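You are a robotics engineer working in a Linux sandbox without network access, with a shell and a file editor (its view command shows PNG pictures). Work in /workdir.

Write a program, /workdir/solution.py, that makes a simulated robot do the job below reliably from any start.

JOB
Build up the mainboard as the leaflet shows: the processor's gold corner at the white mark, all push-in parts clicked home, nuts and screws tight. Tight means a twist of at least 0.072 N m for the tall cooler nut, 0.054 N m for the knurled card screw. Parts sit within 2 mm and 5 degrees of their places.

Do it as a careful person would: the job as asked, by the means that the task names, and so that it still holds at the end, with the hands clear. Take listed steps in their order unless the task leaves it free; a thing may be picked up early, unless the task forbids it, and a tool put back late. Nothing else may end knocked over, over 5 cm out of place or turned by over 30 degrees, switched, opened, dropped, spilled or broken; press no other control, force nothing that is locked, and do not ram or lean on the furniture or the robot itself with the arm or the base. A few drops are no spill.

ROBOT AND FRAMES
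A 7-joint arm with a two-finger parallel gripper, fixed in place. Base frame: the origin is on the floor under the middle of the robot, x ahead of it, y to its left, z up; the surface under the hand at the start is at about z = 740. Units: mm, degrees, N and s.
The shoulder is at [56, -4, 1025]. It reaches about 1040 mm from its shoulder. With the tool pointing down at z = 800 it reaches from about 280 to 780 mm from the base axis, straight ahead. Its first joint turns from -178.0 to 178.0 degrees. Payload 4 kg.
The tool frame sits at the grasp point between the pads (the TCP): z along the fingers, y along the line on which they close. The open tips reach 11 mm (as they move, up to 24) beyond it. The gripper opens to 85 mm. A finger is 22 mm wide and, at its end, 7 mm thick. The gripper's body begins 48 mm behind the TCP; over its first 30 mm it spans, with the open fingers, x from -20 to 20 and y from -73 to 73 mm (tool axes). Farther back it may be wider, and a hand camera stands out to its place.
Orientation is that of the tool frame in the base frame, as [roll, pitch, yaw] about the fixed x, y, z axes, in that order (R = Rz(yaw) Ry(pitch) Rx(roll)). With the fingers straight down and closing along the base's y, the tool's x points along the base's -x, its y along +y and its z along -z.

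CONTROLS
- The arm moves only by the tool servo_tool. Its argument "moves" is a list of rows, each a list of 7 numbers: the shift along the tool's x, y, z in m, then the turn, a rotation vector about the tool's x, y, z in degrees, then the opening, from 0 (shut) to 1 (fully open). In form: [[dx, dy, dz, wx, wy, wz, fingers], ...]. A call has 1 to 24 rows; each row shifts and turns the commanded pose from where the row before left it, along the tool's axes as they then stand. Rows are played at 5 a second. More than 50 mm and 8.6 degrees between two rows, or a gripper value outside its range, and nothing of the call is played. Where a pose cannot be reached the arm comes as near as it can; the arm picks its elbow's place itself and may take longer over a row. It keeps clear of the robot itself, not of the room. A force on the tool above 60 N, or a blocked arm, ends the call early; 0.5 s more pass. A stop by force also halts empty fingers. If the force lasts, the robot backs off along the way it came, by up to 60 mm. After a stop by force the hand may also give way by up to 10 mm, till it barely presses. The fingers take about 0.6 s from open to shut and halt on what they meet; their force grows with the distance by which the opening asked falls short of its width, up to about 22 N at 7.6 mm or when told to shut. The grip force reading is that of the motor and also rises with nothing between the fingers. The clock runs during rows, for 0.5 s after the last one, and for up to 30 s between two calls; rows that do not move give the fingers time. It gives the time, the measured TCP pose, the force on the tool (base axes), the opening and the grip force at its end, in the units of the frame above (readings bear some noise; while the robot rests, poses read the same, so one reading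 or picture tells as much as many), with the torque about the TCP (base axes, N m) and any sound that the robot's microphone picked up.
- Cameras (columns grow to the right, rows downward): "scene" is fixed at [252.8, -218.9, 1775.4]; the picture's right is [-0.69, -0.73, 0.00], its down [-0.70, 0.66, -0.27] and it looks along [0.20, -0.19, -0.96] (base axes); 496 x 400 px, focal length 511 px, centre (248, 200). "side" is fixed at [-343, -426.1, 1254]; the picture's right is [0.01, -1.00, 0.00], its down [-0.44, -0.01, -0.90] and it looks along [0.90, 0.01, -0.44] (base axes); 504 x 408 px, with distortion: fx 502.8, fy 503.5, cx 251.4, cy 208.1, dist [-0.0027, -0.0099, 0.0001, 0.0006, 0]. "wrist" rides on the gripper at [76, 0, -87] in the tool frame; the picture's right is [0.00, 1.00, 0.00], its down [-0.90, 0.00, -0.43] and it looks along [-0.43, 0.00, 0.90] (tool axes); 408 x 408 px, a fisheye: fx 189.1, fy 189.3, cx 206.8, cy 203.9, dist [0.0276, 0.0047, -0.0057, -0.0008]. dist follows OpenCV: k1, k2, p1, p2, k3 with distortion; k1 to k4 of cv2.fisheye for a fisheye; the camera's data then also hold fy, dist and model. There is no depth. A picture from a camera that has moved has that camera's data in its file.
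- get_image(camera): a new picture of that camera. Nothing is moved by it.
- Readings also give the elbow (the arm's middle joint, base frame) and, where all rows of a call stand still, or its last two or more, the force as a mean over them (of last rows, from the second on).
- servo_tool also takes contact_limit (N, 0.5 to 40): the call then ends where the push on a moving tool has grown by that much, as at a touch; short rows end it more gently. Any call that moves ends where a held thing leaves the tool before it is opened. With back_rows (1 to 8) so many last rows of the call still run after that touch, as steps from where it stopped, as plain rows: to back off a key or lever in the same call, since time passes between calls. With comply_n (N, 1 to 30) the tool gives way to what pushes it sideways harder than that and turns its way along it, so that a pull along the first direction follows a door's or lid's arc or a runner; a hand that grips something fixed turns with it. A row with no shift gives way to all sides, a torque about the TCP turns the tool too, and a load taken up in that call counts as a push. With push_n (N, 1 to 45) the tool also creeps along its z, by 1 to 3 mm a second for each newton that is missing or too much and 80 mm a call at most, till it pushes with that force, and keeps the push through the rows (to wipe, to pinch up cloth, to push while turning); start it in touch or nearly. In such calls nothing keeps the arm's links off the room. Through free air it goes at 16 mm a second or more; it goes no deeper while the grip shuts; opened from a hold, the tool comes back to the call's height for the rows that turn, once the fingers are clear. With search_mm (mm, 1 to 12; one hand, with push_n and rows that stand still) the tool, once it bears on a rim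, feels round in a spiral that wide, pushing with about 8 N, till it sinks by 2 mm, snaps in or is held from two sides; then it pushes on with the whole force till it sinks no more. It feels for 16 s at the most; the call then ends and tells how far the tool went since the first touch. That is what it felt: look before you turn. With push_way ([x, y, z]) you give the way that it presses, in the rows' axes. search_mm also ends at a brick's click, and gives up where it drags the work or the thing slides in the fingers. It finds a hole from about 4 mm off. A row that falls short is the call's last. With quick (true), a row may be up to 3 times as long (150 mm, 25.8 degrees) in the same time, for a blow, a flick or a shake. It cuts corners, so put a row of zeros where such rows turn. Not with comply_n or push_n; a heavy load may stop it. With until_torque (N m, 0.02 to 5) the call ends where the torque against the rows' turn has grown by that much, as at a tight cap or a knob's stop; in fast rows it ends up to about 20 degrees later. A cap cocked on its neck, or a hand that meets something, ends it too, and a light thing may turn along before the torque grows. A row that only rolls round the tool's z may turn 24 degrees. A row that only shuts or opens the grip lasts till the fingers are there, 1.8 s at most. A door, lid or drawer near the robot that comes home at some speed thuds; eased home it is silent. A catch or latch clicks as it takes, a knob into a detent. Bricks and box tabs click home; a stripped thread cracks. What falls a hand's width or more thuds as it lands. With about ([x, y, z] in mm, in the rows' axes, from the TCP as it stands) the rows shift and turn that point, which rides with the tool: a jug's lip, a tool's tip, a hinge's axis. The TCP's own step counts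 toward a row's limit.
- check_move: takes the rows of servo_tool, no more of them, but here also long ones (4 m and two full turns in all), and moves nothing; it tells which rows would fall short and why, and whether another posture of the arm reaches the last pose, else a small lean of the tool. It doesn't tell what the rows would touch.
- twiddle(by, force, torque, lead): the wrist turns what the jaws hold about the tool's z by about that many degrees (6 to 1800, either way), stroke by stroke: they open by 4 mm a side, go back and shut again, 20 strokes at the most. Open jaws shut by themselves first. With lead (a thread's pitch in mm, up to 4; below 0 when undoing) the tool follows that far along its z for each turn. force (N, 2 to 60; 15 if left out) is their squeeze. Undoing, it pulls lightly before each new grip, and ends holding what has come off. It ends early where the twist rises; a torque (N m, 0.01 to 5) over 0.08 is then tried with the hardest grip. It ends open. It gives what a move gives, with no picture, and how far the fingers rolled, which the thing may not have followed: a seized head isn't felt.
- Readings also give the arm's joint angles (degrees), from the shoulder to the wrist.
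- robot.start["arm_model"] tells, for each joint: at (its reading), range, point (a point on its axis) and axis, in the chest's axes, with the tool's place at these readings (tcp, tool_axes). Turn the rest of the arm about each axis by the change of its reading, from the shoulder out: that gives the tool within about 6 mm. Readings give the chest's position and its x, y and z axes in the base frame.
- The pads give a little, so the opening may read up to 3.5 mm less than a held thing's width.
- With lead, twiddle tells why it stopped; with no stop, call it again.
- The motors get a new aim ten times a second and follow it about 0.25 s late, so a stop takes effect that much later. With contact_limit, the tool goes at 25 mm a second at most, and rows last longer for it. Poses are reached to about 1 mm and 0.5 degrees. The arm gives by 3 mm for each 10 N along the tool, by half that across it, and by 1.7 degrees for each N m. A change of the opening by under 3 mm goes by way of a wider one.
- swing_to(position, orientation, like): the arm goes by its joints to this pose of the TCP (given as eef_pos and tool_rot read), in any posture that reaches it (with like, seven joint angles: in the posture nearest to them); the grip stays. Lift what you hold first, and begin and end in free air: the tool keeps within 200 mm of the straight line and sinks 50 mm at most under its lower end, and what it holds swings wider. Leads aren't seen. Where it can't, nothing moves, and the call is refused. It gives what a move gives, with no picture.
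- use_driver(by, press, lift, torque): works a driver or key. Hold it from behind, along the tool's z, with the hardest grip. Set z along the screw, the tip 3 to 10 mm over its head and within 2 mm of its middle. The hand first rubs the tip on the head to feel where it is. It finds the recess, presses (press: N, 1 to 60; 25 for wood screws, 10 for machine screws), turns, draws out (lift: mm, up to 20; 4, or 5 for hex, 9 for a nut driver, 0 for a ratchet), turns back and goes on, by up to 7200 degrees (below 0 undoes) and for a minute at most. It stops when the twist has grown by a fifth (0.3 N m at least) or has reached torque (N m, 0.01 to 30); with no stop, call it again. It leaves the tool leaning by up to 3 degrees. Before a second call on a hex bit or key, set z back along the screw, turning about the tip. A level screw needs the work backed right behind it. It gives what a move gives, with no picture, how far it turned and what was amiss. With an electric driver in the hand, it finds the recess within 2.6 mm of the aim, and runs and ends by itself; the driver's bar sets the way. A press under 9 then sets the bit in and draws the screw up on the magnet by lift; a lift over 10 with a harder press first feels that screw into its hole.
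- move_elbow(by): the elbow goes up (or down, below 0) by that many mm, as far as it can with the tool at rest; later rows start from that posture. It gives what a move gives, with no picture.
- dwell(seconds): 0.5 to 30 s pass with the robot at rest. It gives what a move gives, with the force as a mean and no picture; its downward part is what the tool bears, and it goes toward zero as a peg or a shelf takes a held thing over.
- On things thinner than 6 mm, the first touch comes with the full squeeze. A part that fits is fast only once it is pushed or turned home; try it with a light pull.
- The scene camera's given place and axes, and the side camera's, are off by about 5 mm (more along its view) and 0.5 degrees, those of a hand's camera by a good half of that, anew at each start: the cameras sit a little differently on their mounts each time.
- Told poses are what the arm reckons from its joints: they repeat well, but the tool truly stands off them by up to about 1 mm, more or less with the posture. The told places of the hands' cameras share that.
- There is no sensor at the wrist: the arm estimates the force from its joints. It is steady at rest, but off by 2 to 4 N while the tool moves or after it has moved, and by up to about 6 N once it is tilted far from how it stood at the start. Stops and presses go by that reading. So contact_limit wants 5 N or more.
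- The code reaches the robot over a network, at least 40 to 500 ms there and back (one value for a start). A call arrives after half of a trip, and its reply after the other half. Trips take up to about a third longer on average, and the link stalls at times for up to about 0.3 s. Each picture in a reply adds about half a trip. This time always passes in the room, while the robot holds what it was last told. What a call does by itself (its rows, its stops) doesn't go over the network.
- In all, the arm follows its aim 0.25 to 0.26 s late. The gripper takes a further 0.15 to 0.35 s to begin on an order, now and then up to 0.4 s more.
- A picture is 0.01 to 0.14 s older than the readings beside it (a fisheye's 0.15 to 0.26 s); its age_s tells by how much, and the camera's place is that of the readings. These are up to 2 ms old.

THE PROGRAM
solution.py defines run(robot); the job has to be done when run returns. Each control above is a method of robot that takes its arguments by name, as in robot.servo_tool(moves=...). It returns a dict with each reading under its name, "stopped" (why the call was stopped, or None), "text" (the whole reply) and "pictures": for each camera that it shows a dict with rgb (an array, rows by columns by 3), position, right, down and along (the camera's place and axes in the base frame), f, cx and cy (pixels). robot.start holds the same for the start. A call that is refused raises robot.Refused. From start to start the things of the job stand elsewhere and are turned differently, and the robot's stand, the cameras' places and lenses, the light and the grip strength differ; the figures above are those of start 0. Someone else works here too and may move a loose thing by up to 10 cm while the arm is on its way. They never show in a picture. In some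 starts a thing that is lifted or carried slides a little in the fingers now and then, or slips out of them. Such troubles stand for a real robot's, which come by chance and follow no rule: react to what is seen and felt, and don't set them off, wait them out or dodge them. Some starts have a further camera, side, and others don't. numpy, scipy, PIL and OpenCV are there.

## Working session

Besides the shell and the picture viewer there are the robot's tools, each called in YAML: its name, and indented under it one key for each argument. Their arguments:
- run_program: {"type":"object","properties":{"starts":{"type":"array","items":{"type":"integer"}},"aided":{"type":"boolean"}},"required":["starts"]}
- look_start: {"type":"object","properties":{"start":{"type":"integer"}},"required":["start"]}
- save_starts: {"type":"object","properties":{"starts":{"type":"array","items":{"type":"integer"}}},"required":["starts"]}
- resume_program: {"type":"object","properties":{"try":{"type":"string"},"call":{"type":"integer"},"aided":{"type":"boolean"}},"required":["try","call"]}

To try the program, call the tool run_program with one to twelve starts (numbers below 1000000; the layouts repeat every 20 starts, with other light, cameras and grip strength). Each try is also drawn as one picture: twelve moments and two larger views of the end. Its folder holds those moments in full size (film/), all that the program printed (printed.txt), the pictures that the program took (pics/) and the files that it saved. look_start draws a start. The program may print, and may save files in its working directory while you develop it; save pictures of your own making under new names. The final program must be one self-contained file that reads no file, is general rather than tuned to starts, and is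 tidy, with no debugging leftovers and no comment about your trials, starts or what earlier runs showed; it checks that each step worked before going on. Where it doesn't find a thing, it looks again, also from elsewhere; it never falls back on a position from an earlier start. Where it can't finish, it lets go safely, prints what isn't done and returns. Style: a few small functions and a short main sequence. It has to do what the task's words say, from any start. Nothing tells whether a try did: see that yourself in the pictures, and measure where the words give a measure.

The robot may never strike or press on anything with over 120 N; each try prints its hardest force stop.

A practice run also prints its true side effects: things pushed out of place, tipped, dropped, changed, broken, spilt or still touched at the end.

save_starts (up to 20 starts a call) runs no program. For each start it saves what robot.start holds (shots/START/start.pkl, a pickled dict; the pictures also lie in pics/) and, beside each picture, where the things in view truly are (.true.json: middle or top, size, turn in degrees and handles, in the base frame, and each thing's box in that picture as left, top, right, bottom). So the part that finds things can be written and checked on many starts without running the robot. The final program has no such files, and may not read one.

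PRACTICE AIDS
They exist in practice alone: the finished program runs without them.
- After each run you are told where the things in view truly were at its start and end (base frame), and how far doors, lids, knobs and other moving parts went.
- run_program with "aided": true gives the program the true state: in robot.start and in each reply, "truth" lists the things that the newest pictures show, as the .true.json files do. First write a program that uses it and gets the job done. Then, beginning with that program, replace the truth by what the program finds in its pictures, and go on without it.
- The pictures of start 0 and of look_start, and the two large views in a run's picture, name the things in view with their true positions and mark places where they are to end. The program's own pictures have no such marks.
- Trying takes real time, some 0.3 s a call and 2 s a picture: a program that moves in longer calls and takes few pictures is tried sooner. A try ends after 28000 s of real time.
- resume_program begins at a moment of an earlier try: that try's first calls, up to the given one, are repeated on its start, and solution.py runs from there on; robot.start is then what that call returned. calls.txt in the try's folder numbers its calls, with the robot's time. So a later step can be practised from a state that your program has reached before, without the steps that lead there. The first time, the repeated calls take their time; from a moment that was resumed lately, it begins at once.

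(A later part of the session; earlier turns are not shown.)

```bash
cd /workdir; cat src/g_plan.py; cat src/d_arm.py
```

```text
# ---------------------------------------------------------------- choosing grasps

@dataclass
class Access:
    """How the hand gets at a part that rests at `frame`.

    It comes along `way`, opened to `opening`, and leaves with the part through the tool poses `out` and then upward."""
    frame: np.ndarray
    grasp: Grasp
    tool: np.ndarray
    opening: float
    way: np.ndarray
    cost: float
    blockers: list
    seat: bool
    out: tuple = ()


class Planner:
    """Finds grasps that suit both where a part is and where it is to go.

    Loose parts count as blockers that can be moved only if `waiting` is given: the parts that wait for this one to make way."""

    def __init__(self, world, part, seat=None, waiting=None):
        self.world, self.part, self.kind = world, part, part.kind
        self.goals = [seat @ spin(Z, turn) for turn in np.arange(0, 360, part.kind.repeat) if seat is not None]
        self.obstacles, self.shunned = Obstacles(world.others(part)), [part, *waiting] if waiting else []
        self.movable = np.array([waiting is not None and thing not in waiting and thing.state not in ('', 'seated')
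                                 for thing in self.obstacles.owner])
        touching = self.obstacles.gaps(part, enough=2)
        self.leeway = np.where(touching > -3, touching - 1, -np.inf)

    def rising(self, thing):
        return self.obstacles.gaps(thing, 150 * Z, 6)

    def access(self, frame, grasp, budget=np.inf, seat=False, trapped=False):
        """The best access with this grasp, if there is one that costs less than the budget."""
        arm, part, best = self.world.arm, self.part.at(frame), None
        if frame[2, :3] @ grasp.tool[:3, 2] > 0.35:
            return None
        tool, strain = arm.eased(frame @ grasp.tool, 0 if seat else 7)
        closed = Thing('hand', hand(round(grasp.width)), tool)
        if strain >= budget or self.obstacles.gaps(closed, enough=1)[~self.movable].min() < -0.3:
            return None
        hit = self.rising(part) < (np.minimum(self.leeway, 0) - 0.5 if frame is self.part.pose else 0.5)
        leaving = self.obstacles.gaps(closed, enough=6) if trapped else self.rising(closed)
        length = 35 if arm.posture(pose(35 * Z) @ tool)[1] < 3 else 20
        ways = [tool[:3, 2] * length] + [-length * Z] * int(-0.999 < tool[2, 2] < -0.5)
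        for way, play in itertools.product(ways, (6, 3, 1.7)):
            opening = min(grasp.width + 2 * play, OPEN)
            opened = Thing('hand', hand(round(opening)), tool)
            ends = sum(arm.posture(pose(shift) @ tool)[1] for shift in (-way, 20 * Z))
            cost = strain + ends / 6 + (6 / play - 1) + (way is not ways[0]) * 0.3
            if cost >= budget or Obstacles([part]).room(opened, -way, 2) < 1:
                continue
            gaps = np.min([leaving, self.obstacles.gaps(opened, -way, 6), self.rising(opened.at(pose(-way) @ tool))], axis=0)
            blocked = self.movable & (hit | (gaps < 1))
            blockers, room = list(dict.fromkeys(self.obstacles.owner[blocked])), gaps[~blocked].min()
            cost += 2 / (max(room, 0) + 0.5) + 12 * len(blockers)
            if room > -0.3 and cost < budget:
                best, budget = Access(frame, grasp, tool, opening, way, cost, blockers, seat), cost
        return best

    def best(self, pairs, budget=np.inf, most=np.inf, seat=False):
        """Of pairs of a pose and (cost, grasp), the cheapest access and its whole cost."""
        found = None
        for frame, (cost, grasp) in pairs:
            access = cost < budget and self.access(frame, grasp, min(budget - cost, most), seat)
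            if access:
                found, budget = access, cost + access.cost
        return found, budget

    def escape(self, pick):
        """Grows a random tree of moves till one lets the part rise; gives the tool poses that lead there."""
        closed = Thing('hand', hand(round(pick.grasp.width)), pick.tool)
        limits = [(self.part, self.leeway), (closed, self.obstacles.gaps(closed, enough=2) - 0.5)]

        def free(frame, way):
            change = frame @ inv(pick.frame)
            return self.world.arm.posture(change @ pick.tool)[1] < 4 and all(
                (self.obstacles.gaps(thing.at(change @ thing.pose), way, 2) >= limit).all() for thing, limit in limits)

        marks, middle = self.part.shape.marks, pose(self.part.shape.centre)
        paths, places = [[pick.frame]], [carry(pick.frame, marks)]
        for _ in range(900):
            aim = nudged(pick.frame @ middle, rng.normal((0, 0, 20), (40, 40, 20)), rng.normal(0, 15, 3)) @ inv(middle)
            distances = norm(np.array(places) - carry(aim, marks), axis=2).max(1)
            path = paths[distances.argmin()]
            steps = between(path[-1], aim, int(distances.min() / 2) + 2)[1:16]
            steps = list(itertools.takewhile(lambda frame: free(frame, 0 * Z), steps))
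            if steps:
                paths.append(path + steps[-1:])
                places.append(carry(steps[-1], marks))
                if free(steps[-1], 150 * Z):
                    return [frame @ inv(pick.frame) @ pick.tool for frame in paths[-1][1:]]
        return None

    def picks(self, costs=None):
        """The accesses to the part where it lies, the best first, given what each grasp costs."""
        part, picks, budget = self.part, [], np.inf
        costs = {grasp: grasp.cost for grasp in self.kind.grasps} if costs is None else costs
        trapped = (self.rising(part) < np.minimum(self.leeway, 0) - 0.5)[~self.movable].any()
        for grasp in sorted(costs, key=costs.get):
            pick = costs[grasp] < budget and self.access(part.pose, grasp, budget - costs[grasp], trapped=trapped)
            if pick:
                pick.cost += 2.5 * sum(grasp.like(other) for other in part.missed)
                picks.append(pick)
                budget = min(budget, costs[grasp] + pick.cost + 6)
        picks.sort(key=lambda pick: costs[pick.grasp] + pick.cost)
        if not trapped:
            return picks
        for pick in picks[:8]:
            pick.out = self.escape(pick)
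            if pick.out:
                return [pick]
        return []

    def makeshift(self):
        """The best access with any grasp, usual or improvised, if there is one."""
        grasps = [*self.kind.grasps, *improvised(self.part.shape, -self.part.pose[2, :3], 12000)]
        picks = self.picks({grasp: grasp.cost for grasp in grasps})
        return picks[0] if picks else None

    def touches(self, spot, yaws):
        """The accesses, best first, with which the tips of the shut fingers come to just over a spot on the part."""
        grasps = [Grasp(inv(self.part.pose) @ spot @ grasp.tool, 0, grasp.cost) for grasp in pinches(0 * Z, 0, (-3,), yaws)]
        found = filter(None, (self.access(self.part.pose, grasp) for grasp in grasps))
        return sorted(found, key=lambda touch: touch.cost + touch.grasp.cost)

    def way_out(self):
        """A touch on the part's upper face, and shifts that draw the part from there to where it can be grasped, or has more room."""
        part, table, ways = self.part, self.world.table, []
        spot = max((part.pose @ turn for turn in CUBE_TURNS), key=lambda frame: frame[2, 2])
        spot[:3, 3] = part.centre() + (99 - cast([part], part.centre() + 99 * Z, -Z[None])[0][0]) * Z
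        touches = self.touches(spot, range(0, 180, 15)) if np.isfinite(spot[2, 3]) else []

        def inland(shift):
            return min(*(carry(inv(table.pose), part.centre() + shift) - table.shape.low[0])[:2], 40)

        for touch in touches[:1] + [touches[n] for n in rng.permutation(len(touches))[:7]]:
            fingers, paths = Thing('hand', hand(0), pose(-3 * Z) @ touch.tool), [[0 * Z]]
            for _ in range(300):
                path, way = paths[rng.integers(len(paths))], spot[:3, :2] @ rng.normal(0, 15, 2)
                if inland(path[-1] + way) >= inland(0) and all(
                        (self.obstacles.gaps(thing.at(pose(path[-1] * axes) @ thing.pose), way * axes, 2) >= limit).all()
                        for thing, axes, limit in ((part, 1, self.leeway), (fingers, X + Y, 0.3))):
                    paths.append([*path, path[-1] + way])
            for path in sorted(paths, key=len):
                if min(norm(end - path[-1]) for end in [0 * Z] + [shifts[-1] for _, shifts in ways]) > 12:
                    ways.append((touch, path))
                    if any(self.access(pose(path[-1]) @ part.pose, grasp, 5) for grasp in part.kind.grasps):
                        return ways[-1]
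        above = Obstacles(self.world.others(part, table))
        return max(ways, key=lambda way: above.gaps(part.at(pose(way[1][-1]) @ part.pose)).sum(), default=None)

    def rests(self, count):
        """Places to put the part down: on the table, with an edge over the table's rim, or in the tray's wide holes."""
        world, kind, shape = self.world, self.kind, self.part.shape
        left, front = world.table.shape.low[0, :2]
        if kind.name == 'screw':
            yield from ((world.furniture['tray'].pose @ pose((x, y, 10), turn * Z), False)
                        for x, y, _ in PART['nut'].homes[1] for turn in range(0, 360, 20))
        for _ in range(count):
            turn = kind.stances[rng.integers(len(kind.stances) - kind.thin)]
            drop = 4.5 * (kind.name == 'screw' and self.part.pose[2, 2] < -0.7)
            roll = spin(Z, 22.5 * rng.integers(16) * shape.rod.all())
            frame, place = resting(shape, turn, drop) @ roll, rng.uniform((left, front), (500, 200))
            at_rim = kind.thin and rng.random() < 0.8
            if at_rim:
                frame = spin(Z, 90 * rng.integers(4) - yaw_of(frame)) @ frame
                edges = carry(frame, shape.corners[0])[:, 1]
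                frame[:2, 3] = place[0], front - min(15, np.ptp(edges) / 3) - edges.min()
            else:
                frame = spin(Z, rng.uniform(0, 360)) @ frame
                frame[:2, 3] += np.maximum(place, np.add((left, front), 30 + shape.radius)) - carry(frame, shape.centre)[:2]
            spots = carry(frame, shape.hull)
            if spots[:, 0].min() > left + 5 and abs(spots[:, 0]).min() > 160:
                yield world.table.pose @ frame, at_rim

    def steep(self, grasp):
        return grasp.tool[2, 2] < (-0.998 if self.kind.twist else -0.6)

    def seating(self, firsts):
        """The best access to the seat with one of these grasps."""
        return self.best(((goal, first) for first in firsts if self.steep(first[1]) for goal in self.goals), seat=True)[0]

    @cached_property
    def hands(self):
        grasps = self.kind.grasps
        return np.array([carry(grasp.tool, hand(round(grasp.width)).hull) for grasp in grasps]), np.array([grasp.tool[:3] for grasp in grasps])

    def usable(self, stance, level, at_rim):
        """The grasps that keep the hand off the table, or could take a thin part by its faces over the table's rim."""
        hulls, tools = self.hands
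        clear = (hulls @ stance[2, :3]).min(1) + stance[2, 3] > level - 0.3
        return list(itertools.compress(self.kind.grasps, clear | at_rim & (abs(tools[:, :, 1] @ stance[2, :3]) > 0.9)))

    @cached_property
    def outlook(self):
        """For each grasp its cost, with that of the changes of grasp that lead from it to the seat."""
        kind, shape = self.kind, self.part.shape
        changes = {grasp: 0 for grasp in filter(self.steep, kind.grasps)
                   if not self.goals or any(self.access(goal, grasp, 20, True) for goal in self.goals)}
        groups = [self.usable(resting(shape, turn, 0) @ spin(Z, roll), 0, kind.thin)
                  for turn in kind.stances[:len(kind.stances) - kind.thin] for roll in np.arange(0, 360, 22.5 if shape.rod.all() else 360)]
        for count in range(1, 5):
            changes = {grasp: count for group in groups if any(grasp in changes for grasp in group) for grasp in group} | changes
        return {grasp: grasp.cost + 12 * changes.get(grasp, 5) for grasp in kind.grasps}

    def best_rest(self, firsts):
        """A rest that one of the first grasps reaches, and from which the part is best taken on."""
        part, level, found, budget = self.part, self.world.level, None, np.inf
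        above = Obstacles([thing for thing in self.world.others(part) if thing is not self.world.table])
        for rest, at_rim in self.rests(1500):
            room = above.room(part.at(rest), enough=50) if rest[2, 3] < level + 8 or not self.kind.twist else 50
            distances = [norm(carry(rest, part.shape.centre) - thing.centre()) for thing in (part, *self.shunned)]
            cost = distances[0] / 150 + (50 - room) / 20 + sum(max(200 - distance, 0) for distance in distances[1:]) / 20
            if room > 8 and cost < budget:
                lasts = sorted(((self.outlook[grasp], grasp) for grasp in self.usable(rest, level, at_rim)), key=lambda last: last[0])[:60]
                put, more = self.best(((rest, first) for first in firsts), budget - cost - lasts[0][0], 10) if lasts else (None, 0)
                if put:
                    last, rest_cost = self.best(((rest, last) for last in lasts), budget - cost - more, 8)
                    if last:
                        found, budget = put, cost + more + rest_cost
        return found

    def destination(self, firsts):
        """An access with one of the first grasps to where the part goes next: the seat if possible, or else a rest."""
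        return self.seating(firsts) or self.best_rest(firsts)

    def plan(self):
        """An access where the part is and one with the same grasp where it goes next, if there are any."""
        def firsts():
            return [(grasp.cost + pick.cost, grasp) for grasp, pick in picks.items()]

        picks = {pick.grasp: pick for pick in self.picks()}
        put = self.seating(firsts())
        if picks and not put:
            picks = {pick.grasp: pick for pick in [*self.picks(self.outlook)[:24], *list(picks.values())[:8]]}
            put = self.destination(firsts())
        return put and picks[put.grasp], put


def clearing(world):
    """A tool pose that has the held part, as it hangs, just over the freest place in the middle of the table."""
    arm, (part, in_hand) = world.arm, world.arm.held
    obstacles, (left, front) = Obstacles(world.others(part, world.table)), world.table.shape.low[0, :2]

    def cost(tool):
        room = min(obstacles.room(thing, enough=90) for thing in world.carried(tool))
        return arm.posture(tool)[1] + max(norm(tool[:2, 3]) - 600, 0) / 30 + 100 / max(room, 0.1)

    spots = carry(world.table.pose, rng.uniform((left + 60, front + 60, 0), (450, 150, 0), (400, 3)))
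    tools = [nudged(arm.tcp, (spot - carry(arm.tcp @ in_hand, part.shape.centre)) * (X + Y), rng.normal(0, 60) * Z) for spot in spots]
    lowest = min(carry(thing.pose, thing.shape.hull)[:, 2].min() for thing in world.carried(arm.tcp))
    return min((pose((world.level + 15 - lowest) * Z) @ tool for tool in tools), key=cost)


def shut_in(world, part, seat):
    """The loose parts that would be much harder to grasp with this one in its seat."""
    def hardship():
        return np.array([min((pick.grasp.cost + pick.cost for pick in Planner(world, other, waiting=()).picks()), default=99) for other in near])

    near = [other for other in world.parts if other.state == 'loose' and other is not part
            and Obstacles([part.at(seat)]).room(other, enough=70) < 70]
    before, now = hardship(), (part.pose, part.state)
    part.pose, part.state = seat, 'seated'
    after, (part.pose, part.state) = hardship(), now
    return list(itertools.compress(near, after > before + 3))


# ---------------------------------------------------------------- the arm

UPPER_ARM, FOREARM, WRIST = 420.8, 314.3, 309.5


def pointing_down(yaw):
    """The tool straight down, with the camera on the side that `yaw` points to."""
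    return spin(Z, yaw + 180) @ spin(Y, 180)


class Arm:
    """Keeps the pose that the arm was last told, what it last read, and the held part with its pose in the hand."""

    def __init__(self, robot):
        self.robot, self.opening, self.latched, self.held = robot, OPEN, False, None
        self.shoulder = np.add(robot.start['chest position'], robot.start['arm_model']['point'][0] * (X + Y))
        self.read(robot.start)
        self.aim = self.tcp

    def read(self, reply):
        self.reply, self.width, self.force = reply, reply['grip_width'], np.array(reply['ft_force'])
        self.tcp = pose(reply['eef_pos'])
        self.tcp[:3, :3] = Rotation.from_euler('xyz', reply['tool_rot'], degrees=True).as_matrix()
        for sound in re.findall('snap|pop', ' '.join(re.findall('heard:.*', reply['text']))):
            self.latched = sound == 'snap'
        self.emptied = 'left the tool' in str(reply.get('stopped'))
        if self.emptied and self.held:
            raise Trouble(f'the {self.held[0].name} slipped out of the hand')

    def posture(self, tool):
        """The joint angles for a tool pose with the elbow up, and how awkward they are: infinite out of reach."""
        wrist = tool[:3, 3] - WRIST * tool[:3, 2] - self.shoulder
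        reach = norm(wrist)
        if not 290 < reach < UPPER_ARM + FOREARM - 4 or wrist[2] < 0 and norm(wrist[:2]) < 300:
            return None, np.inf
        elbow = np.arccos((reach ** 2 - UPPER_ARM ** 2 - FOREARM ** 2) / (2 * UPPER_ARM * FOREARM))
        lean = np.arccos(wrist[2] / reach) - np.arcsin(FOREARM * np.sin(elbow) / reach)
        swing, lean, elbow = np.degrees([np.arctan2(wrist[1], wrist[0]), lean, elbow])
        rest = (spin(Z, swing) @ spin(Y, lean + elbow))[:3, :3].T @ tool[:3, :3] * (-1, -1, 1)
        roll, bend, twist = np.degrees([np.arctan2(rest[1, 2], rest[0, 2]), np.arccos(rest[2, 2].clip(-1, 1)),
                                        np.arctan2(rest[2, 1], -rest[2, 0])])
        if abs(roll) > 125:
            roll, bend, twist = roll - 180 * np.sign(roll), -bend, twist - 180 * np.sign(twist)
        if abs(bend) > 110 or abs(twist) > 160:
            return None, np.inf
        strain = max(abs(twist) - 100, 0) / 30 + max(25 - abs(bend), 0) / 10 + max(abs(bend) - 95, 0) / 10 + max(reach - 715, 0) / 14
        return np.array([swing, lean, 0, elbow, -roll, bend, -twist]), strain

    def eased(self, tool, limit):
        """The pose, leant outward by up to `limit` degrees where the arm is at full stretch, and how awkward it is."""
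        if norm(tool[:3, 3] - WRIST * tool[:3, 2] - self.shoulder) < 718:
            return tool, self.posture(tool)[1]
        axis = unit(np.cross(tool[:3, 3] - self.shoulder, Z))
        leant = [nudged(tool, 0, axis * angle) for angle in range(limit + 1)]
        costs = [self.posture(option)[1] + angle for angle, option in enumerate(leant)]
        return leant[np.argmin(costs)], min(costs)

    def tool_at(self, angles):
        tool = pose(self.shoulder)
        for roll, bend, length in zip(angles[0:6:2] * (1, -1, -1), angles[1:6:2], (UPPER_ARM, FOREARM, WRIST)):
            tool = tool @ spin(Z, roll) @ spin(Y, bend) @ pose(length * Z)
        return tool @ spin(Z, 180 - angles[6])

    def play(self, rows, **options):
        for first in range(0, len(rows), 24):
            self.read(self.robot.servo_tool(moves=rows[first:first + 24], **options))
            if self.reply['stopped']:
                break

    def glide(self, *targets, step=45, **options):
        """Straight moves through the targets; tells whether the last was reached."""
        rows = []
        for target in targets:
            shift, turn = target[:3, 3] - self.aim[:3, 3], turn_of(inv(self.aim) @ target)
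            count = int(max(norm(shift) / step, norm(turn) / 8)) + 1
            for n in range(count):
                axes = (self.aim @ pose(turn=turn * n / count))[:3, :3]
                rows.append([*map(float, shift @ axes / count / 1000), *map(float, turn / count), float(self.opening / OPEN)])
            self.aim = target
        self.play(rows, **options)
        arrived = not self.reply['stopped'] and norm((self.tcp - self.aim)[:3, 3]) < 6
        if not arrived:
            self.aim = self.tcp
        return self.glide(*targets, step=step, **options) if self.emptied else arrived

    def swing(self, target):
        """A move by the joints, in short stages, which also sets the elbow up again; tells whether it went through."""
        now, goal = self.reply['joint angles'], self.posture(target)[0]
        stages = np.linspace(now, goal, int(abs(goal - now)[:6].max() / 45) + 2)[1:]
        for angles, tool in zip(stages, [*map(self.tool_at, stages[:-1]), target]):
            turn = Rotation.from_matrix(tool[:3, :3]).as_euler('xyz', degrees=True)
            try:
                self.read(self.robot.swing_to(position=tool[:3, 3].tolist(), orientation=turn.tolist(), like=angles.tolist()))
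                self.aim = tool
            except self.robot.Refused:
                self.glide(tool)
            if self.reply['stopped']:
                return False
        return True

    def grip(self, opening):
        self.opening = min(max(opening, 0), OPEN)
        self.play([[0, 0, 0, 0, 0, 0, float(self.opening / OPEN)]] * 3)

    def empty(self):
        return self.width < self.opening + 0.7

    def settle(self):
        self.read(self.robot.dwell(seconds=0.5))
        self.aim = self.tcp

    def correct(self):
        """Takes out what the arm still lacks of its aim."""
        target = self.aim
        self.settle()
        if norm((self.tcp - target)[:3, 3]) > 0.5:
            self.glide(target)

    def push(self, force, **options):
        down = (-Z @ self.tcp[:3, :3]).tolist()
        self.play([[0, 0, 0, 0, 0, 0, float(self.opening / OPEN)]] * 6, push_n=force, push_way=down, **options)
        self.aim = self.tcp

    def ease(self, idle):
        """Gives way till the force is back at what it read in free air."""
        self.settle()
        axes = self.tcp[:3, :3]
        if norm(self.force - idle) > 3:
            self.glide(pose(axes @ ((self.force - idle) @ axes * (0.15, 0.15, 0.3))) @ self.aim)

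    def hand(self):
        return Thing('hand', hand(round(self.width)), self.tcp)

    def within_reach(self, tool):
        """The pose itself, or else one leant outward or shifted toward or away from the robot that the arm reaches with ease."""
        outward = unit((tool[:3, 3] - WRIST * tool[:3, 2] - self.shoulder) * (X + Y))
        best, least = tool, 60 * self.posture(tool)[1]
        for shift, lean in itertools.product(sorted(range(-400, 200, 10), key=abs), (0, 2, 4, 7)):
            if abs(shift) + lean < least:
                option = nudged(tool, outward * shift, np.cross(outward, Z) * lean)
                cost = 60 * self.posture(option)[1] + abs(shift) + lean
                if cost < least:
                    best, least = option, cost
        return best
```

```bash
cd /workdir; cat src/b_with_kinds.py; cat src/e_world.py; cat w/pv.py
```

```text
# ---------------------------------------------------------------- how the things are held, and where they go

@dataclass(eq=False)
class Grasp:
    """The tool's pose in the part's frame, the width between the pads, and how much less it is liked than the best."""
    tool: np.ndarray
    width: float
    cost: float

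    def like(self, other):
        return norm((self.tool - other.tool)[:3, 3]) < 12 and abs(self.tool[:3, 1] @ other.tool[:3, 1]) > 0.9


def pinches(top, width, bites, yaws=(0,), tilts=(0, 12, 24, 36, 48), side=(0, 0, 0), cost=0, shifts=(0,), centring=1):
    """Grasps whose pads reach `bites` deep past the point `top` or beside it, from above or from a side."""
    grasps = []
    for yaw, tilt, camera, bite, shift in itertools.product(yaws, {*tilts, *np.negative(tilts)}, (0, 180), bites, shifts):
        angle = np.radians(tilt)
        tips = pose((centring * 11 * np.cos(angle) * np.clip(tilt / 45, -1, 1), 0, bite - 11 * abs(np.sin(angle))), tilt * Y)
        tool = pose(top, side) @ spin(Z, yaw) @ pose(shift * X, 180 * Y) @ tips @ pose(-tip(width) * Z, camera * Z)
        grasps.append(Grasp(tool, width, cost + abs(tilt) / 20 + bites.index(bite) * 0.7 + abs(shift) / 12))
    return grasps


def across(x, y0, y1, z0, z1, bites, cost=0, shifts=(0,), rolls=(0,)):
    """Grasps of a lying card by two edges or by something on it, from either face and also aslant."""
    grasps = []
    for (y, side), roll in itertools.product(((y1, -90), (y0, 90)), {*rolls, *np.negative(rolls)}):
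        span, rise = (z1 - z0) * np.cos(np.radians(roll)), (z1 - z0) * abs(np.sin(np.radians(roll)))
        top = carry(pose((x, y, (z0 + z1) / 2), (side + roll) * X), -rise / 2 * Z)
        grasps += pinches(top, span, bites, (0,), (0, 20, 40, 60), (side + roll) * X, cost + abs(roll) / 3, shifts)
    return grasps


def lying(z, width, length):
    """Grasps of a lying rod that move it as it lies: across its thickest part, at `z`, or by its two ends."""
    bites, tilts = (width - 1.5, width - 3.5, width / 2 + 1.5), (0, 15, 30)
    grasps = (pinches((0, width / 2, z), width, bites, (90,), tilts, ON_FACE, 1, (0, -7, 7))
              + pinches((0, width / 2, length / 2), length, bites[1:], (0,), tilts, ON_FACE, 4, (0, -6, 6)))
    return [Grasp(spin(Z, roll) @ grasp.tool, grasp.width, grasp.cost + abs(roll) / 10) for roll in (0, -22.5, 22.5) for grasp in grasps]


def edgewise(reach, thickness, bites):
    """Grasps of a flat part by its two faces, from any of four sides."""
    return [Grasp(spin(Z, yaw) @ grasp.tool, thickness, grasp.cost) for yaw in range(0, 360, 90)
            for grasp in pinches((reach, 0, thickness / 2), thickness, bites, (90,), (0, 25), (0, 90, 0), 2)]


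def any_side(shape):
    """Grasps of a block whichever side is up; those over an edge serve to tip it onto the next side."""
    grasps = []
    for turn in CUBE_TURNS:
        frame, (length, width, height) = pose(shape.middle[0]) @ turn, abs(turn[:3, :3].T @ shape.half[0]) * 2
        bite = min(min(length, height) * 1.41 - 12.5, 14)
        if width < 78 and bite > 0:
            grasps.append(Grasp(frame @ pose((length / 2, 0, height / 2), 225 * Y) @ pose((bite - tip(width)) * Z), width, 4))
        if width < 78 and turn[2, 2] < 0.5:
            grasps += [Grasp(frame @ grasp.tool, width, grasp.cost + 3)
                       for grasp in pinches((0, 0, height / 2), width, (np.clip(height - 4, 3, 12),), tilts=(0, 20))]
    return grasps


def contact(shape, tips):
    """How pads whose ends are at this pose meet a shape: the width, its middle, the lesser overlap, and the contacts' offset."""
    points = carry(inv(tips), shape.cloud)
    points = points[(abs(points[:, 0]) < 11) & (points[:, 2] < 0) & (points[:, 2] > -37)]
    if len(points) < 2:
        return 0, 0, 0, 0
    low, high = points[:, 1].min(), points[:, 1].max()
    sides = points[points[:, 1] < low + 0.4], points[points[:, 1] > high - 0.4]
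    overlap = min(np.minimum(-side[:, 2], 12 - abs(side[:, 0])).max() for side in sides)
    offset = np.maximum(sides[0].min(0) - sides[1].max(0), sides[1].min(0) - sides[0].max(0)).clip(0)
    return high - low, (low + high) / 2, overlap, norm(offset[::2])


def improvised(shape, down, count):
    """Random grasps between two opposite sides of a shape, from about the direction `down`."""
    for solid in rng.choice(len(shape.rod), count, p=unit(np.sqrt(shape.half.prod(1))) ** 2):
        axis = np.eye(3)[rng.integers(3)]
        spot = rng.uniform(-1.5, 1.5, 3).clip(-1, 1) * (1 - axis)
        if shape.rod[solid] and not axis[2]:
            axis, spot = carry(spin(Z, rng.uniform(0, 360)), X), spot * Z
        askew, tilt = rng.normal(0, 8, 3) * rng.integers(2), rng.normal(0, 25) * rng.integers(2)
        axis, tips = carry(pose(turn=askew), axis * rng.choice((-1, 1))), pose(shape.middle[solid] + spot * shape.half[solid])
        if abs(axis @ down) > 0.85:
            continue
        side = unit(np.cross(axis, down))
        tips[:3, :3] = np.c_[side, axis, np.cross(side, axis)]
        tips = tips @ spin(Y, tilt) @ pose((rng.uniform(-9, 9), 0, rng.exponential(4)))
        width, middle, overlap, offset = contact(shape, tips)
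        if overlap > 2.2 and offset < 0.3 * width and width < OPEN - 6:
            lever = norm(np.cross(shape.centre - tips[:3, 3], down))
            cost = 20 / overlap + 15 * offset / width + lever / 12 + abs(tilt) / 25 + norm(askew) / 8
            yield Grasp(tips @ pose((0, middle, -tip(width))), width, cost)


@dataclass
class Kind:
    """What is known about one kind of thing.

    seats: its places on the board, as x, y, z, yaw. repeat: the turn after which it looks the same. depths: the heights
    over its seat at which it is still clear of it, and at which it has surely entered. stances: how it may lie, the usual
    way first; a thin part is never put down in the last of them. homes: its places on the tray or rack. click: the push
    that latches it. middle: the x at which a finger presses on it. twist: the torque that makes it tight. setback: how
    far short of its seat, along its x, it is lowered, so that its bracket clears the board's frame."""
    name: str
    shape: Shape
    grasps: list = ()
    seats: list = ()
    repeat: float = 360
    depths: tuple = (0, 0)
    stances: tuple = ((0, 0, 0),)
    homes: tuple = ('', ())
    click: float = 0
    middle: float = 0
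    twist: float = 0
    setback: float = 0

    def __post_init__(self):
        """Grasps that put the part right in front of the camera are liked less."""
        self.thin = 0.5 < self.shape.half[0].min() < 2
        crowding = [max(self.shape.depth(carry(grasp.tool, [CAMERA])).max() + 45, 0) for grasp in self.grasps]
        self.grasps = [Grasp(grasp.tool, grasp.width, grasp.cost + close / 6) for grasp, close in zip(self.grasps, crowding)]


CUBE_TURNS = [pose(turn=turn) for turn in sorted(Rotation.create_group('O').as_rotvec(degrees=True), key=norm)]
ROUND, QUARTERS = tuple(np.arange(0, 180, 22.5)), (0, 90)
SIDES = (0, 0, 0), (90, 0, 0), (-90, 0, 0), (180, 0, 0), (0, -90, 0), (0, 90, 0)
UPRIGHT, ON_BACK, ON_FACE, ON_HEAD, ON_END = SIDES[:5]
SLANTS, STEEP = (0, 12, 24), (0, 15, 30, 45, 60)
BRACKET_GRASPS = across(6, -3, 15, 9.5, 73.5, (14, 8), 4) + pinches((10, 6, 73.5), 18, (6,), cost=8)
FURNITURE = [Kind('tray', TRAY), Kind('rack', FULL_RACK, repeat=180), Kind('stand', STAND)]
PARTS = [
    Kind('processor', PROCESSOR,
         pinches((0, 0, 4.8), 30.5, (2.6,), QUARTERS, (0,)) + pinches((0, 0, 1.6), 37.5, (4,), QUARTERS, (0,), cost=3)
         + pinches((0, 0, 0), 37.5, (4.4, 3), QUARTERS, (0,), ON_HEAD) + edgewise(18.75, 4.8, (10,)),
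         [(*SOCKET, 16.2, 0)], 360, (3, 1.9), (UPRIGHT, ON_HEAD, ON_BACK), ('tray', [(45, 37.5, 21)])),
    Kind('beeper', BEEPER,
         pinches((0, 0, 14.5), 12, (7, 5), ROUND) + pinches((0, 0, 14.5), 12, (14,), ROUND, (45,), centring=-0.28) + lying(7, 12, 14.5)
         + pinches((0, 0, 0), 12, (14,), ROUND, (45,), ON_HEAD, centring=-0.28) + pinches((0, 0, 0), 12, (7,), ROUND, (0,), ON_HEAD),
         [(-48, -104, 12.6, 0)], 22.5, (5, 3), (UPRIGHT, ON_BACK, ON_HEAD), click=10),
    Kind('coin cell', CELL,
         pinches((0, 0, 3.2), 20, (3.8, 2.9), ROUND, (0,)) + pinches((0, 0, 0), 20, (3.8, 2.9), ROUND, (0,), ON_HEAD) + edgewise(10, 3.2, (5,)),
         [(-98, -104, 15.2, 0)], 22.5, (3, 1.5), (UPRIGHT, ON_HEAD, ON_BACK), ('tray', [(-35, 45, 21)]), click=10),
    Kind('regulator sink', REGULATOR_SINK, pinches((0, 0, 22), 14, (13, 9), shifts=(0, -18, 18)) + any_side(REGULATOR_SINK),
         [(52, 80, 12.8, 0)], 180, (3.5, 2), SIDES[:4], click=12),
    Kind('chipset sink', CHIPSET_SINK,
         pinches((0, 0, 16.5), 35, (11, 7), QUARTERS, (0, 12, 24, 36, 48, 60), shifts=(0, -12, 12)) + any_side(CHIPSET_SINK),
         [(-76, -62, 13.2, 0)], 180, (4, 2.2), SIDES, click=12),
    Kind('memory card', MEMORY,
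         pinches((0, 0, 30), 3.6, (14, 11), shifts=(0, -31, 31)) + pinches((0, 0, 30), 3.6, (8,), cost=5, shifts=(0, -31, 31))
         + pinches((0, 0, 0), 1.4, (8,), side=ON_HEAD, cost=3) + across(0, -0.7, 0.7, 0, 30, (2.2, 1.2, 0.2), 3, (0, 20), SLANTS),
         [(45, y, 12, 0) for y in (-42, -62, -82)], 360, (13, 5.3), (ON_BACK, ON_FACE, UPRIGHT),
         ('rack', [(0, y, 8) for y in (-32, 0, 32)]), click=24),
    Kind('processor sink', PROCESSOR_SINK, pinches((0, 0, 30), 52, (18, 12)) + any_side(PROCESSOR_SINK),
         [(*SOCKET, 21.2, 0)], 180, (10, 4), SIDES[:4]),
    Kind('nut', NUT,
         pinches((0, 0, 37.9), 15.7, (8.5, 6), ROUND) + pinches((0, 0, 37.9), 15.7, (18,), ROUND, (45,), centring=-0.1) + lying(31, 15.7, 37.9)
         + pinches((0, 0, 0), 10, (10,), ROUND, (0, 45), ON_HEAD, 1),
         [(x, y, 26, 0) for x, y in STUDS], 22.5, (8, 6.5), (UPRIGHT, ON_BACK, ON_HEAD),
         ('tray', [(x, -40.5, 4) for x in (-55, -10)]), twist=0.072),
    Kind('fan', FAN, pinches((0, 0, 14), 50, (9, 6), QUARTERS) + any_side(FAN),
         [(*SOCKET, 51.2, 0)], 90, (4, 2), SIDES, click=12),
    Kind('network card', NETWORK_CARD,
         pinches((-55, 0, 64.5), 1.6, (12, 8), tilts=STEEP, shifts=(0, -20, 15, 30)) + BRACKET_GRASPS
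         + pinches((-87.5, 0, 45), 1.6, (12,), side=ON_END, cost=4) + across(-34, -0.8, 0.8, 10, 64.5, (6, 2.8), 0, (0, 20, -48), SLANTS)
         + across(-59, -0.8, 0.8, 0, 64.5, (6, 3), 1, rolls=SLANTS) + across(-13, 0.8, 13, 29.3, 45.4, (10,), 1),
         [(-108.6, 125.6, 11.5, 90)], 360, (10, 6), ((90, -2.3, 0), (-88.6, -16, 0), UPRIGHT), click=24, middle=-59, setback=12),
    Kind('graphics card', GRAPHICS_CARD,
         pinches((-95, 5.6, 64.5), 12.8, (16, 12.5, 10), tilts=STEEP, shifts=(0, -20)) + BRACKET_GRASPS
         + pinches((-68, 0, 64.5), 1.6, (12, 8), tilts=STEEP, cost=5, shifts=(0, 23, 43))
         + across(-75, -0.8, 0.8, 0, 64.5, (6, 3), 0, (0, 18, -22, -45), SLANTS)
         + across(-33, -0.8, 0.8, 10, 64.5, (6, 3), 3, (0, 18, -110), SLANTS) + across(-95, 0.8, 12, 23, 61, (9,), 0, (0, -20, -40)),
         [(-47.8, 125.6, 11.5, 90)], 360, (10, 6), ((90, -1.3, 0), (-90, -1.8, 0), UPRIGHT), click=24, middle=-89, setback=12),
    Kind('screw', SCREW,
         pinches((0, 0, 22), 12.8, (10, 7), ROUND) + pinches((0, 0, 22), 12.8, (17.5,), ROUND, (45,), centring=-0.24) + lying(16, 12.8, 22)
         + pinches((0, 0, 22), 12.8, (10,), ROUND, (3,), cost=2)
         + pinches((0, 0, 10), 12.8, (11,), ROUND, (45,), ON_HEAD, centring=0.3) + pinches((0, 0, 10), 12.8, (9,), ROUND, (0,), ON_HEAD),
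         [(x, 136.9, 78, 0) for x, _ in SCREW_HOLES], 22.5, (7, 6), (UPRIGHT, ON_BACK, ON_HEAD),
         ('tray', [(x, 3.5, 6.5) for x in (-55, -10)]), twist=0.054)]
PART = {kind.name: kind for kind in PARTS}


# ---------------------------------------------------------------- the work place

class World:
    """The arm, and what is known about the things round it."""

    def __init__(self, robot):
        self.arm, self.lens = Arm(robot), Lens(robot.start['pictures']['wrist'])
        self.mount, self.gain, self.level = np.eye(4), np.ones(3), 740
        self.board, self.table, self.leaflet = Thing('board', BOARD), Thing('table', None), Thing('leaflet', LEAFLET)
        self.furniture = {kind.name: Thing(kind.name, kind.shape, None, kind) for kind in FURNITURE}
        self.parts = [Thing(kind.name, kind.shape, None, kind, 'home' if kind.homes[0] and not kind.twist else 'loose')
                      for kind in PARTS for _ in kind.seats]
        self.first_views, self.first_places = [], []
        self.things = [self.board, self.table, self.leaflet, Thing('floor', FLOOR, np.eye(4)), *self.furniture.values(), *self.parts]

    def others(self, *apart):
        return [thing for thing in self.things if thing.pose is not None and thing not in apart]

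    def carried(self, tool):
        """The hand at a tool pose, and what it holds."""
        held = self.arm.held
        return [self.arm.hand().at(tool)] + ([held[0].at(tool @ held[1])] if held else [])

    def room(self, tools):
        """How far the hand and what it holds stay from everything else at these tool poses."""
        obstacles = Obstacles(self.others(self.arm.held and self.arm.held[0]))
        return min(obstacles.room(thing) for tool in tools for thing in self.carried(tool))

    def raised(self, tool, height):
        """The pose lifted till all that the arm carries is that high above the table."""
        lowest = min(carry(thing.pose, thing.shape.hull)[:, 2].min() for thing in self.carried(tool))
        return self.arm.within_reach(pose(max(self.level + height - lowest, 0) * Z) @ tool)

    def route(self, target):
        """Poses over the hand and over the target, no higher than it takes, and whether a straight move may join them."""
        arm, routes = self.arm, []
        now, usual = np.array(arm.reply['joint angles']), arm.posture(arm.aim)[0]
        for height in range(50, 300, 15):
            start, end = self.raised(arm.aim, height), self.raised(target, height)
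            path = between(start, end, 16)
            postures = [arm.posture(tool)[0] for tool in path]
            straight = (all(angles is not None for angles in postures) and abs(np.diff(postures, axis=0)).max() < 20
                        and abs(postures[0] - now).max() < 25)
            if not straight:
                first = now if postures[0] is None or usual is None else now + postures[0] - usual
                path = [arm.tool_at(angles) for angles in np.linspace(first, postures[-1], 16)]
            routes.append((self.room(path), start, end, straight))
            if routes[-1][0] > 15:
                break
        return max(routes, key=lambda route: route[0])[1:]

    def travel(self, target):
        """Up, across and down to the target."""
        arm = self.arm
        for attempt in range(3):
            start, end, straight = self.route(target)
            if straight and not attempt:
                arrived = arm.glide(start, end, target, step=25 if arm.held else 45)
            else:
                arm.glide(start)
                arrived = not arm.reply['stopped'] and arm.swing(end) and arm.glide(target)
            if arrived:
                return
            if arm.reply['stopped']:
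                break
            arm.settle()
        raise Trouble('the arm did not get where it was sent')

    def snap(self):
        self.arm.settle()
        picture = self.arm.robot.get_image(camera='wrist')['pictures']['wrist']
        return View(picture, self.arm.hand(), self.lens, self.mount, self.gain)

    def look(self, point, yaw, distance, tilt=0):
        """A picture of a point from that far above it, the camera facing `yaw` from the fingers."""
        tool = pointing_down(yaw) @ spin(Y, tilt)
        tool[:3, 3] = point - tool[:3, :3] @ (CAMERA + distance * Z)
        while self.room([self.arm.within_reach(tool)]) < 20:
            tool[2, 3] += 15
        self.travel(self.arm.within_reach(tool))
        return self.snap()

    def bearing(self, point):
        return np.degrees(np.arctan2(*(point - self.arm.shoulder)[1::-1]))

    def look_closely(self, thing):
        point = thing.centre()
        return [self.look(point, self.bearing(point) + turn, 135 + thing.shape.radius / 2, -32) for turn in (-75, 75)]

    def spots(self, middle, radius, count=30000):
        """Random spots just above the table, round a point."""
        spots = np.c_[rng.uniform(-radius, radius, (count, 2)) + middle[:2], self.level + rng.uniform(5, 35, count)]
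        return spots[norm(spots[:, :2] - middle[:2], axis=1) < radius]


def guess_gain(rgb):
    """A first white balance, from all that has the hue of the table."""
    rgb = rgb.reshape(-1, 3).astype(float)
    wood = (rgb[:, 0] > 100) & (rgb[:, 0] > 1.1 * rgb[:, 1]) & (rgb[:, 0] > 1.45 * rgb[:, 2])
    return PAINTS['wood'][1] / np.median(rgb[wood], axis=0) * 1.1 if wood.sum() > 500 else np.ones(3)


def find_board(world):
    """Looks for the board where the first picture suggests it, and then all round the robot."""
    arm, board = world.arm, world.board
    picture = arm.reply['pictures']['wrist']
    world.gain = guess_gain(picture['rgb'])
    view = View(picture, arm.hand(), world.lens, world.mount, world.gain)
    spots = world.spots(arm.shoulder, 900)
    hint = np.median(Finder(BOARD, [view], []).guesses(spots, [np.eye(4)])[:, :3, 3], axis=0)
    for yaw in world.bearing(hint) + np.array([0, -45, 45, -90, 90]):
        view = world.look(carry(spin(Z, yaw), (540, 0, world.level)) + arm.shoulder * (X + Y), yaw, 420)
        world.gain = guess_gain(view.rgb)
        view.correct(world.mount, world.gain)
        finder = Finder(BOARD, [view], [])
        board.pose = finder.climb(finder.guesses(spots, [pose(world.level * Z)]), (30, 30, 0, 0, 0, 15))[0]
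        if fit(board, [view], [], (10, 10, 5, 0.5, 0.5, 3)) > 0.22 and finder.rate(board.pose[None])[1][0] > 5000:
            return view
    raise Trouble('the board was not found')


def survey(world):
    """Pictures of the whole work place, and of the board from all sides."""
    def look(x, y, turn, distance, tilt=0):
        return world.look(carry(world.board.pose, (x, y, 0)), yaw_of(world.board.pose) + 90 + turn, distance, tilt)
    views = [look(0, -10, -90, 230, -20), look(0, -10, 90, 230, -20)]
    views += [look(x, -130, 0, 280) for x in (310, 110, -110, -310)]
    views += [look(x, 120, 0, 280, 10) for x in (-310, -110, 110, 310)]
    return views + [look(x, y, turn, 160, -20) for x, y, turn in ((60, 50, -90), (-60, 50, -90), (-60, -50, 90), (60, -50, 90))]


def adjust(world, views):
    """Moves the camera on the hand, and the board, till the board's edges and the finger pads fit in all the views."""
    board, drift = world.board, np.zeros(12)
    stiffness = np.diag(1 / np.square([4, 4, 4, 0.5, 0.5, 0.5, 10, 10, 1, 0.01, 0.01, 3]))
    for reach in (14, 8, 5, 2.5, 1.5, 1.5):
        edges, slopes, centre = [], [], board.centre()
        for view in views[:4 if reach > 3 else None]:
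            found = [find_edges(view, board, [], reach), find_edges(view, Thing('pads', PADS, view.hand.pose), [], reach)]
            for seen, on_board in zip(found[:1 + (reach < 2)], (1, 0)):
                edges.append(seen)
                slopes.append(np.c_[-seen.slopes(view.eye) @ np.kron(np.eye(2), view.pose[:3, :3]), on_board * seen.slopes(centre)])
        change = solve(edges, slopes, stiffness, drift, reach)[0]
        drift += change
        world.mount = world.mount @ pose(change[:3], change[3:6])
        board.pose = pose(centre + change[6:9], change[9:]) @ pose(-centre) @ board.pose
        for view in views:
            view.correct(world.mount, world.gain)


def calibrate(world, views):
    """Finds the camera's true place and the board's pose; only then do the first two views, from the sides, agree with the rest."""
    first = pose((*world.board.pose[:2, 3], world.level), Z * yaw_of(world.board.pose))
    for scatter in (0, *[3] * 11):
        world.mount, world.board.pose = pose(rng.normal(0, scatter, 3)), first
        for view in views:
            view.correct(world.mount, world.gain)
        adjust(world, views)
        agreements = [agreement(world.board, [view], []) for view in views]
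        if min(agreements[:2]) > 0.75 * np.median(agreements[2:]):
            world.level = world.board.pose[2, 3]
            return
    raise Trouble('the pictures of the board do not agree with each other')


def measure_table(world, views):
    """The table reaches as far as wood is seen; the leaflet stands where the wood ends behind the board."""
    steps = np.arange(-600, 600, 4)
    grid = np.dstack([*np.meshgrid(steps, steps), np.zeros((len(steps),) * 2)])
    votes = []
    for view in views:
        where = view.index(carry(world.board.pose, grid))
        shown = view.render([world.board])[0][where] > 5000
        votes.append(shown * np.sign(paint_odds()[colour_code(view.image).ravel()[where], list(PAINTS).index('wood')] - 1))
    wood = np.sign(np.sum(votes, axis=0))
    left, front = (steps[np.cumsum(near.clip(-0.2, 1).sum(0)).argmin() + 1] for near in (wood[100:190], wood[:150, 60:240].T))
    world.table.shape, world.table.pose = Shape(box('wood', left, 600, front, 600, -25, 0), step=20), world.board.pose
    fit(world.table, views, world.others(world.table), (10, 10, 0.1, 0.01, 0.01, 0.3), (8, 4, 2))
    lines = []
    for yaw in np.arange(-40, 41, 1.5):
        along, behind = np.moveaxis(carry(spin(Z, -yaw), grid[90:211, 90:211])[..., :2], 2, 0)
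        stencil = (abs(along) < 210) * (abs(behind) < 25) * -np.sign(behind)
        match = cv2.filter2D(wood, -1, stencil) * (grid[..., 1] > 160)
        lines.append((match.max(), yaw, match.argmax()))
    _, yaw, place = max(lines)
    world.leaflet.pose = world.board.pose @ pose(grid.reshape(-1, 3)[place], yaw * Z) @ spin(X, -28.4)
    fit(world.leaflet, views, world.others(world.leaflet), (20, 10, 0.1, 0.05, 0.05, 3), (12, 6, 3))


from lib import *
import json,os
class Pics:
    def __init__(s,run):
        s.dir=glob.glob(f'/workdir/runs/*{run}')[-1]; s.ids=sorted(int(f.split('/')[-1].split('_')[0]) for f in glob.glob(s.dir+'/pics/*_wrist.png'))
        s.T={int(l.split()[0]):float(l.split()[1]) for l in open(s.dir+'/calls.txt') if l[0].isdigit()}
        p0=s.pic(0); T0=pose((354.9,-294.9,1036.4)); s.V={}
        C=np.eye(4); C[:3,:3]=np.array([[0,1,0],[-0.9042,0,-0.4272],[-0.4272,0,0.9042]]).T; C[:3,3]=CAMERA; s.C=C
        st=load(glob.glob('/workdir/runs/022_start132/rec.pkl')[0])['start']; st=dict(st,pictures={'wrist':p0})
        class F: start=st
        s.w=World(F)
    def pic(s,i):
        p=json.load(open(f'{s.dir}/pics/{i:03d}_wrist.json')); p['rgb']=cv2.imread(f'{s.dir}/pics/{i:03d}_wrist.png')[:,:,::-1].copy(); return p
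    def tcp(s,i):
        p=json.load(open(f'{s.dir}/pics/{i:03d}_wrist.json')); T=np.eye(4); T[:3,:3]=np.array([p['right'],p['down'],p['along']]).T; T[:3,3]=p['position']; return T@inv(s.C)
    def view(s,i,width=85):
        if (i,width) not in s.V: s.V[i,width]=View(s.pic(i),Thing('hand',hand(width),s.tcp(i)),s.w.lens,s.w.mount,s.w.gain)
        return s.V[i,width]
    def setup(s,proc):
        w=s.w; f=f'/workdir/w/pv{s.dir[-3:]}.pkl'
        if os.path.exists(f):
            d=load(f); w.mount,w.gain=d['mount'],d['gain']; lo,hi=d['table']; w.table.shape=Shape(('wood',False,lo[0],hi[0]),step=20); w.furniture['rack'].shape=RACK
            for t,p in zip(w.things,d['poses']): t.pose=p
            w.level=w.board.pose[2,3]; return w
        w.gain=guess_gain(s.pic(s.ids[1])['rgb']); V=[s.view(i) for i in s.ids[1:16]]
        B=pose((*proc,740),-135*Z); w.board.pose=B@pose((-52,-28,0))
        calibrate(w,V[1:11]); measure_table(w,V[:11]); w.gain=white_balance(V[:11],[w.board,w.table])
        for v in V: v.correct(w.mount,w.gain)
        find_furniture(w,V)
        pickle.dump(dict(mount=w.mount,gain=w.gain,table=(w.table.shape.low,w.table.shape.high),poses=[t.pose for t in w.things]),open(f,'wb')); return w
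    def seat(s,upto):
        for p,(x,y,z,a) in list(zip(s.w.parts,[q for k in PARTS for q in k.seats]))[:upto]: p.pose=s.w.board.pose@pose((x,y,z),a*Z); p.state='seated'
    def trace(s,t0):
        B=inv(s.w.board.pose); out=[]
        for i in s.ids:
            if s.T.get(i,0)>=t0: T=B@s.tcp(i); out.append((i,s.T[i],T[:3,3],T[:3,2]))
        return out
PROC={'147':(411,-484),'148':(340,-485),'150':(375,-378)}
if __name__=='__main__':
    n=sys.argv[1]; P=Pics('023_start'+n); w=P.setup(PROC[n]); first=[(inv(w.board.pose)@P.tcp(i))[:3,3] for i in P.ids[2:16]]; k=0
    print({k:carry(inv(w.board.pose),t.centre()).round() for k,t in w.furniture.items()})
    for i,t,p,z in P.trace(float(sys.argv[2])):
        if min(norm(p-q) for q in first)<4: k+=1; continue
        print(f'(survey {k}) '*(k>0)+f'#{i} t{t:.0f}',p.round(0).astype(int).tolist(),z.round(1).tolist() ,end=' | '); k=0
def between_pics(P,a,b):
    C=[l.split() for l in open(P.dir+'/calls.txt') if l[0].isdigit()]; G=[k for k,c in enumerate(C) if c[3]=='get_image']; ids=[i for i in P.ids if i>0]
    i,j=G[ids.index(a)],G[ids.index(b)]
    return f'{a}->{b} (call {C[i][0]}): '+' '.join(f"{C[k][3][:5]}:{float(C[k][1])-float(C[k-1][1]):.1f}" for k in range(i+1,j))
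```

```bash
cd /workdir; ls tries | tail -14; cat tries/023_start147/printed.txt; cat tries/023_start150/printed.txt; cat tries/023_start148/printed.txt
```

```text
ls: cannot access 'tries': No such file or directory
cat: tries/023_start147/printed.txt: No such file or directory
cat: tries/023_start150/printed.txt: No such file or directory
cat: tries/023_start148/printed.txt: No such file or directory
```

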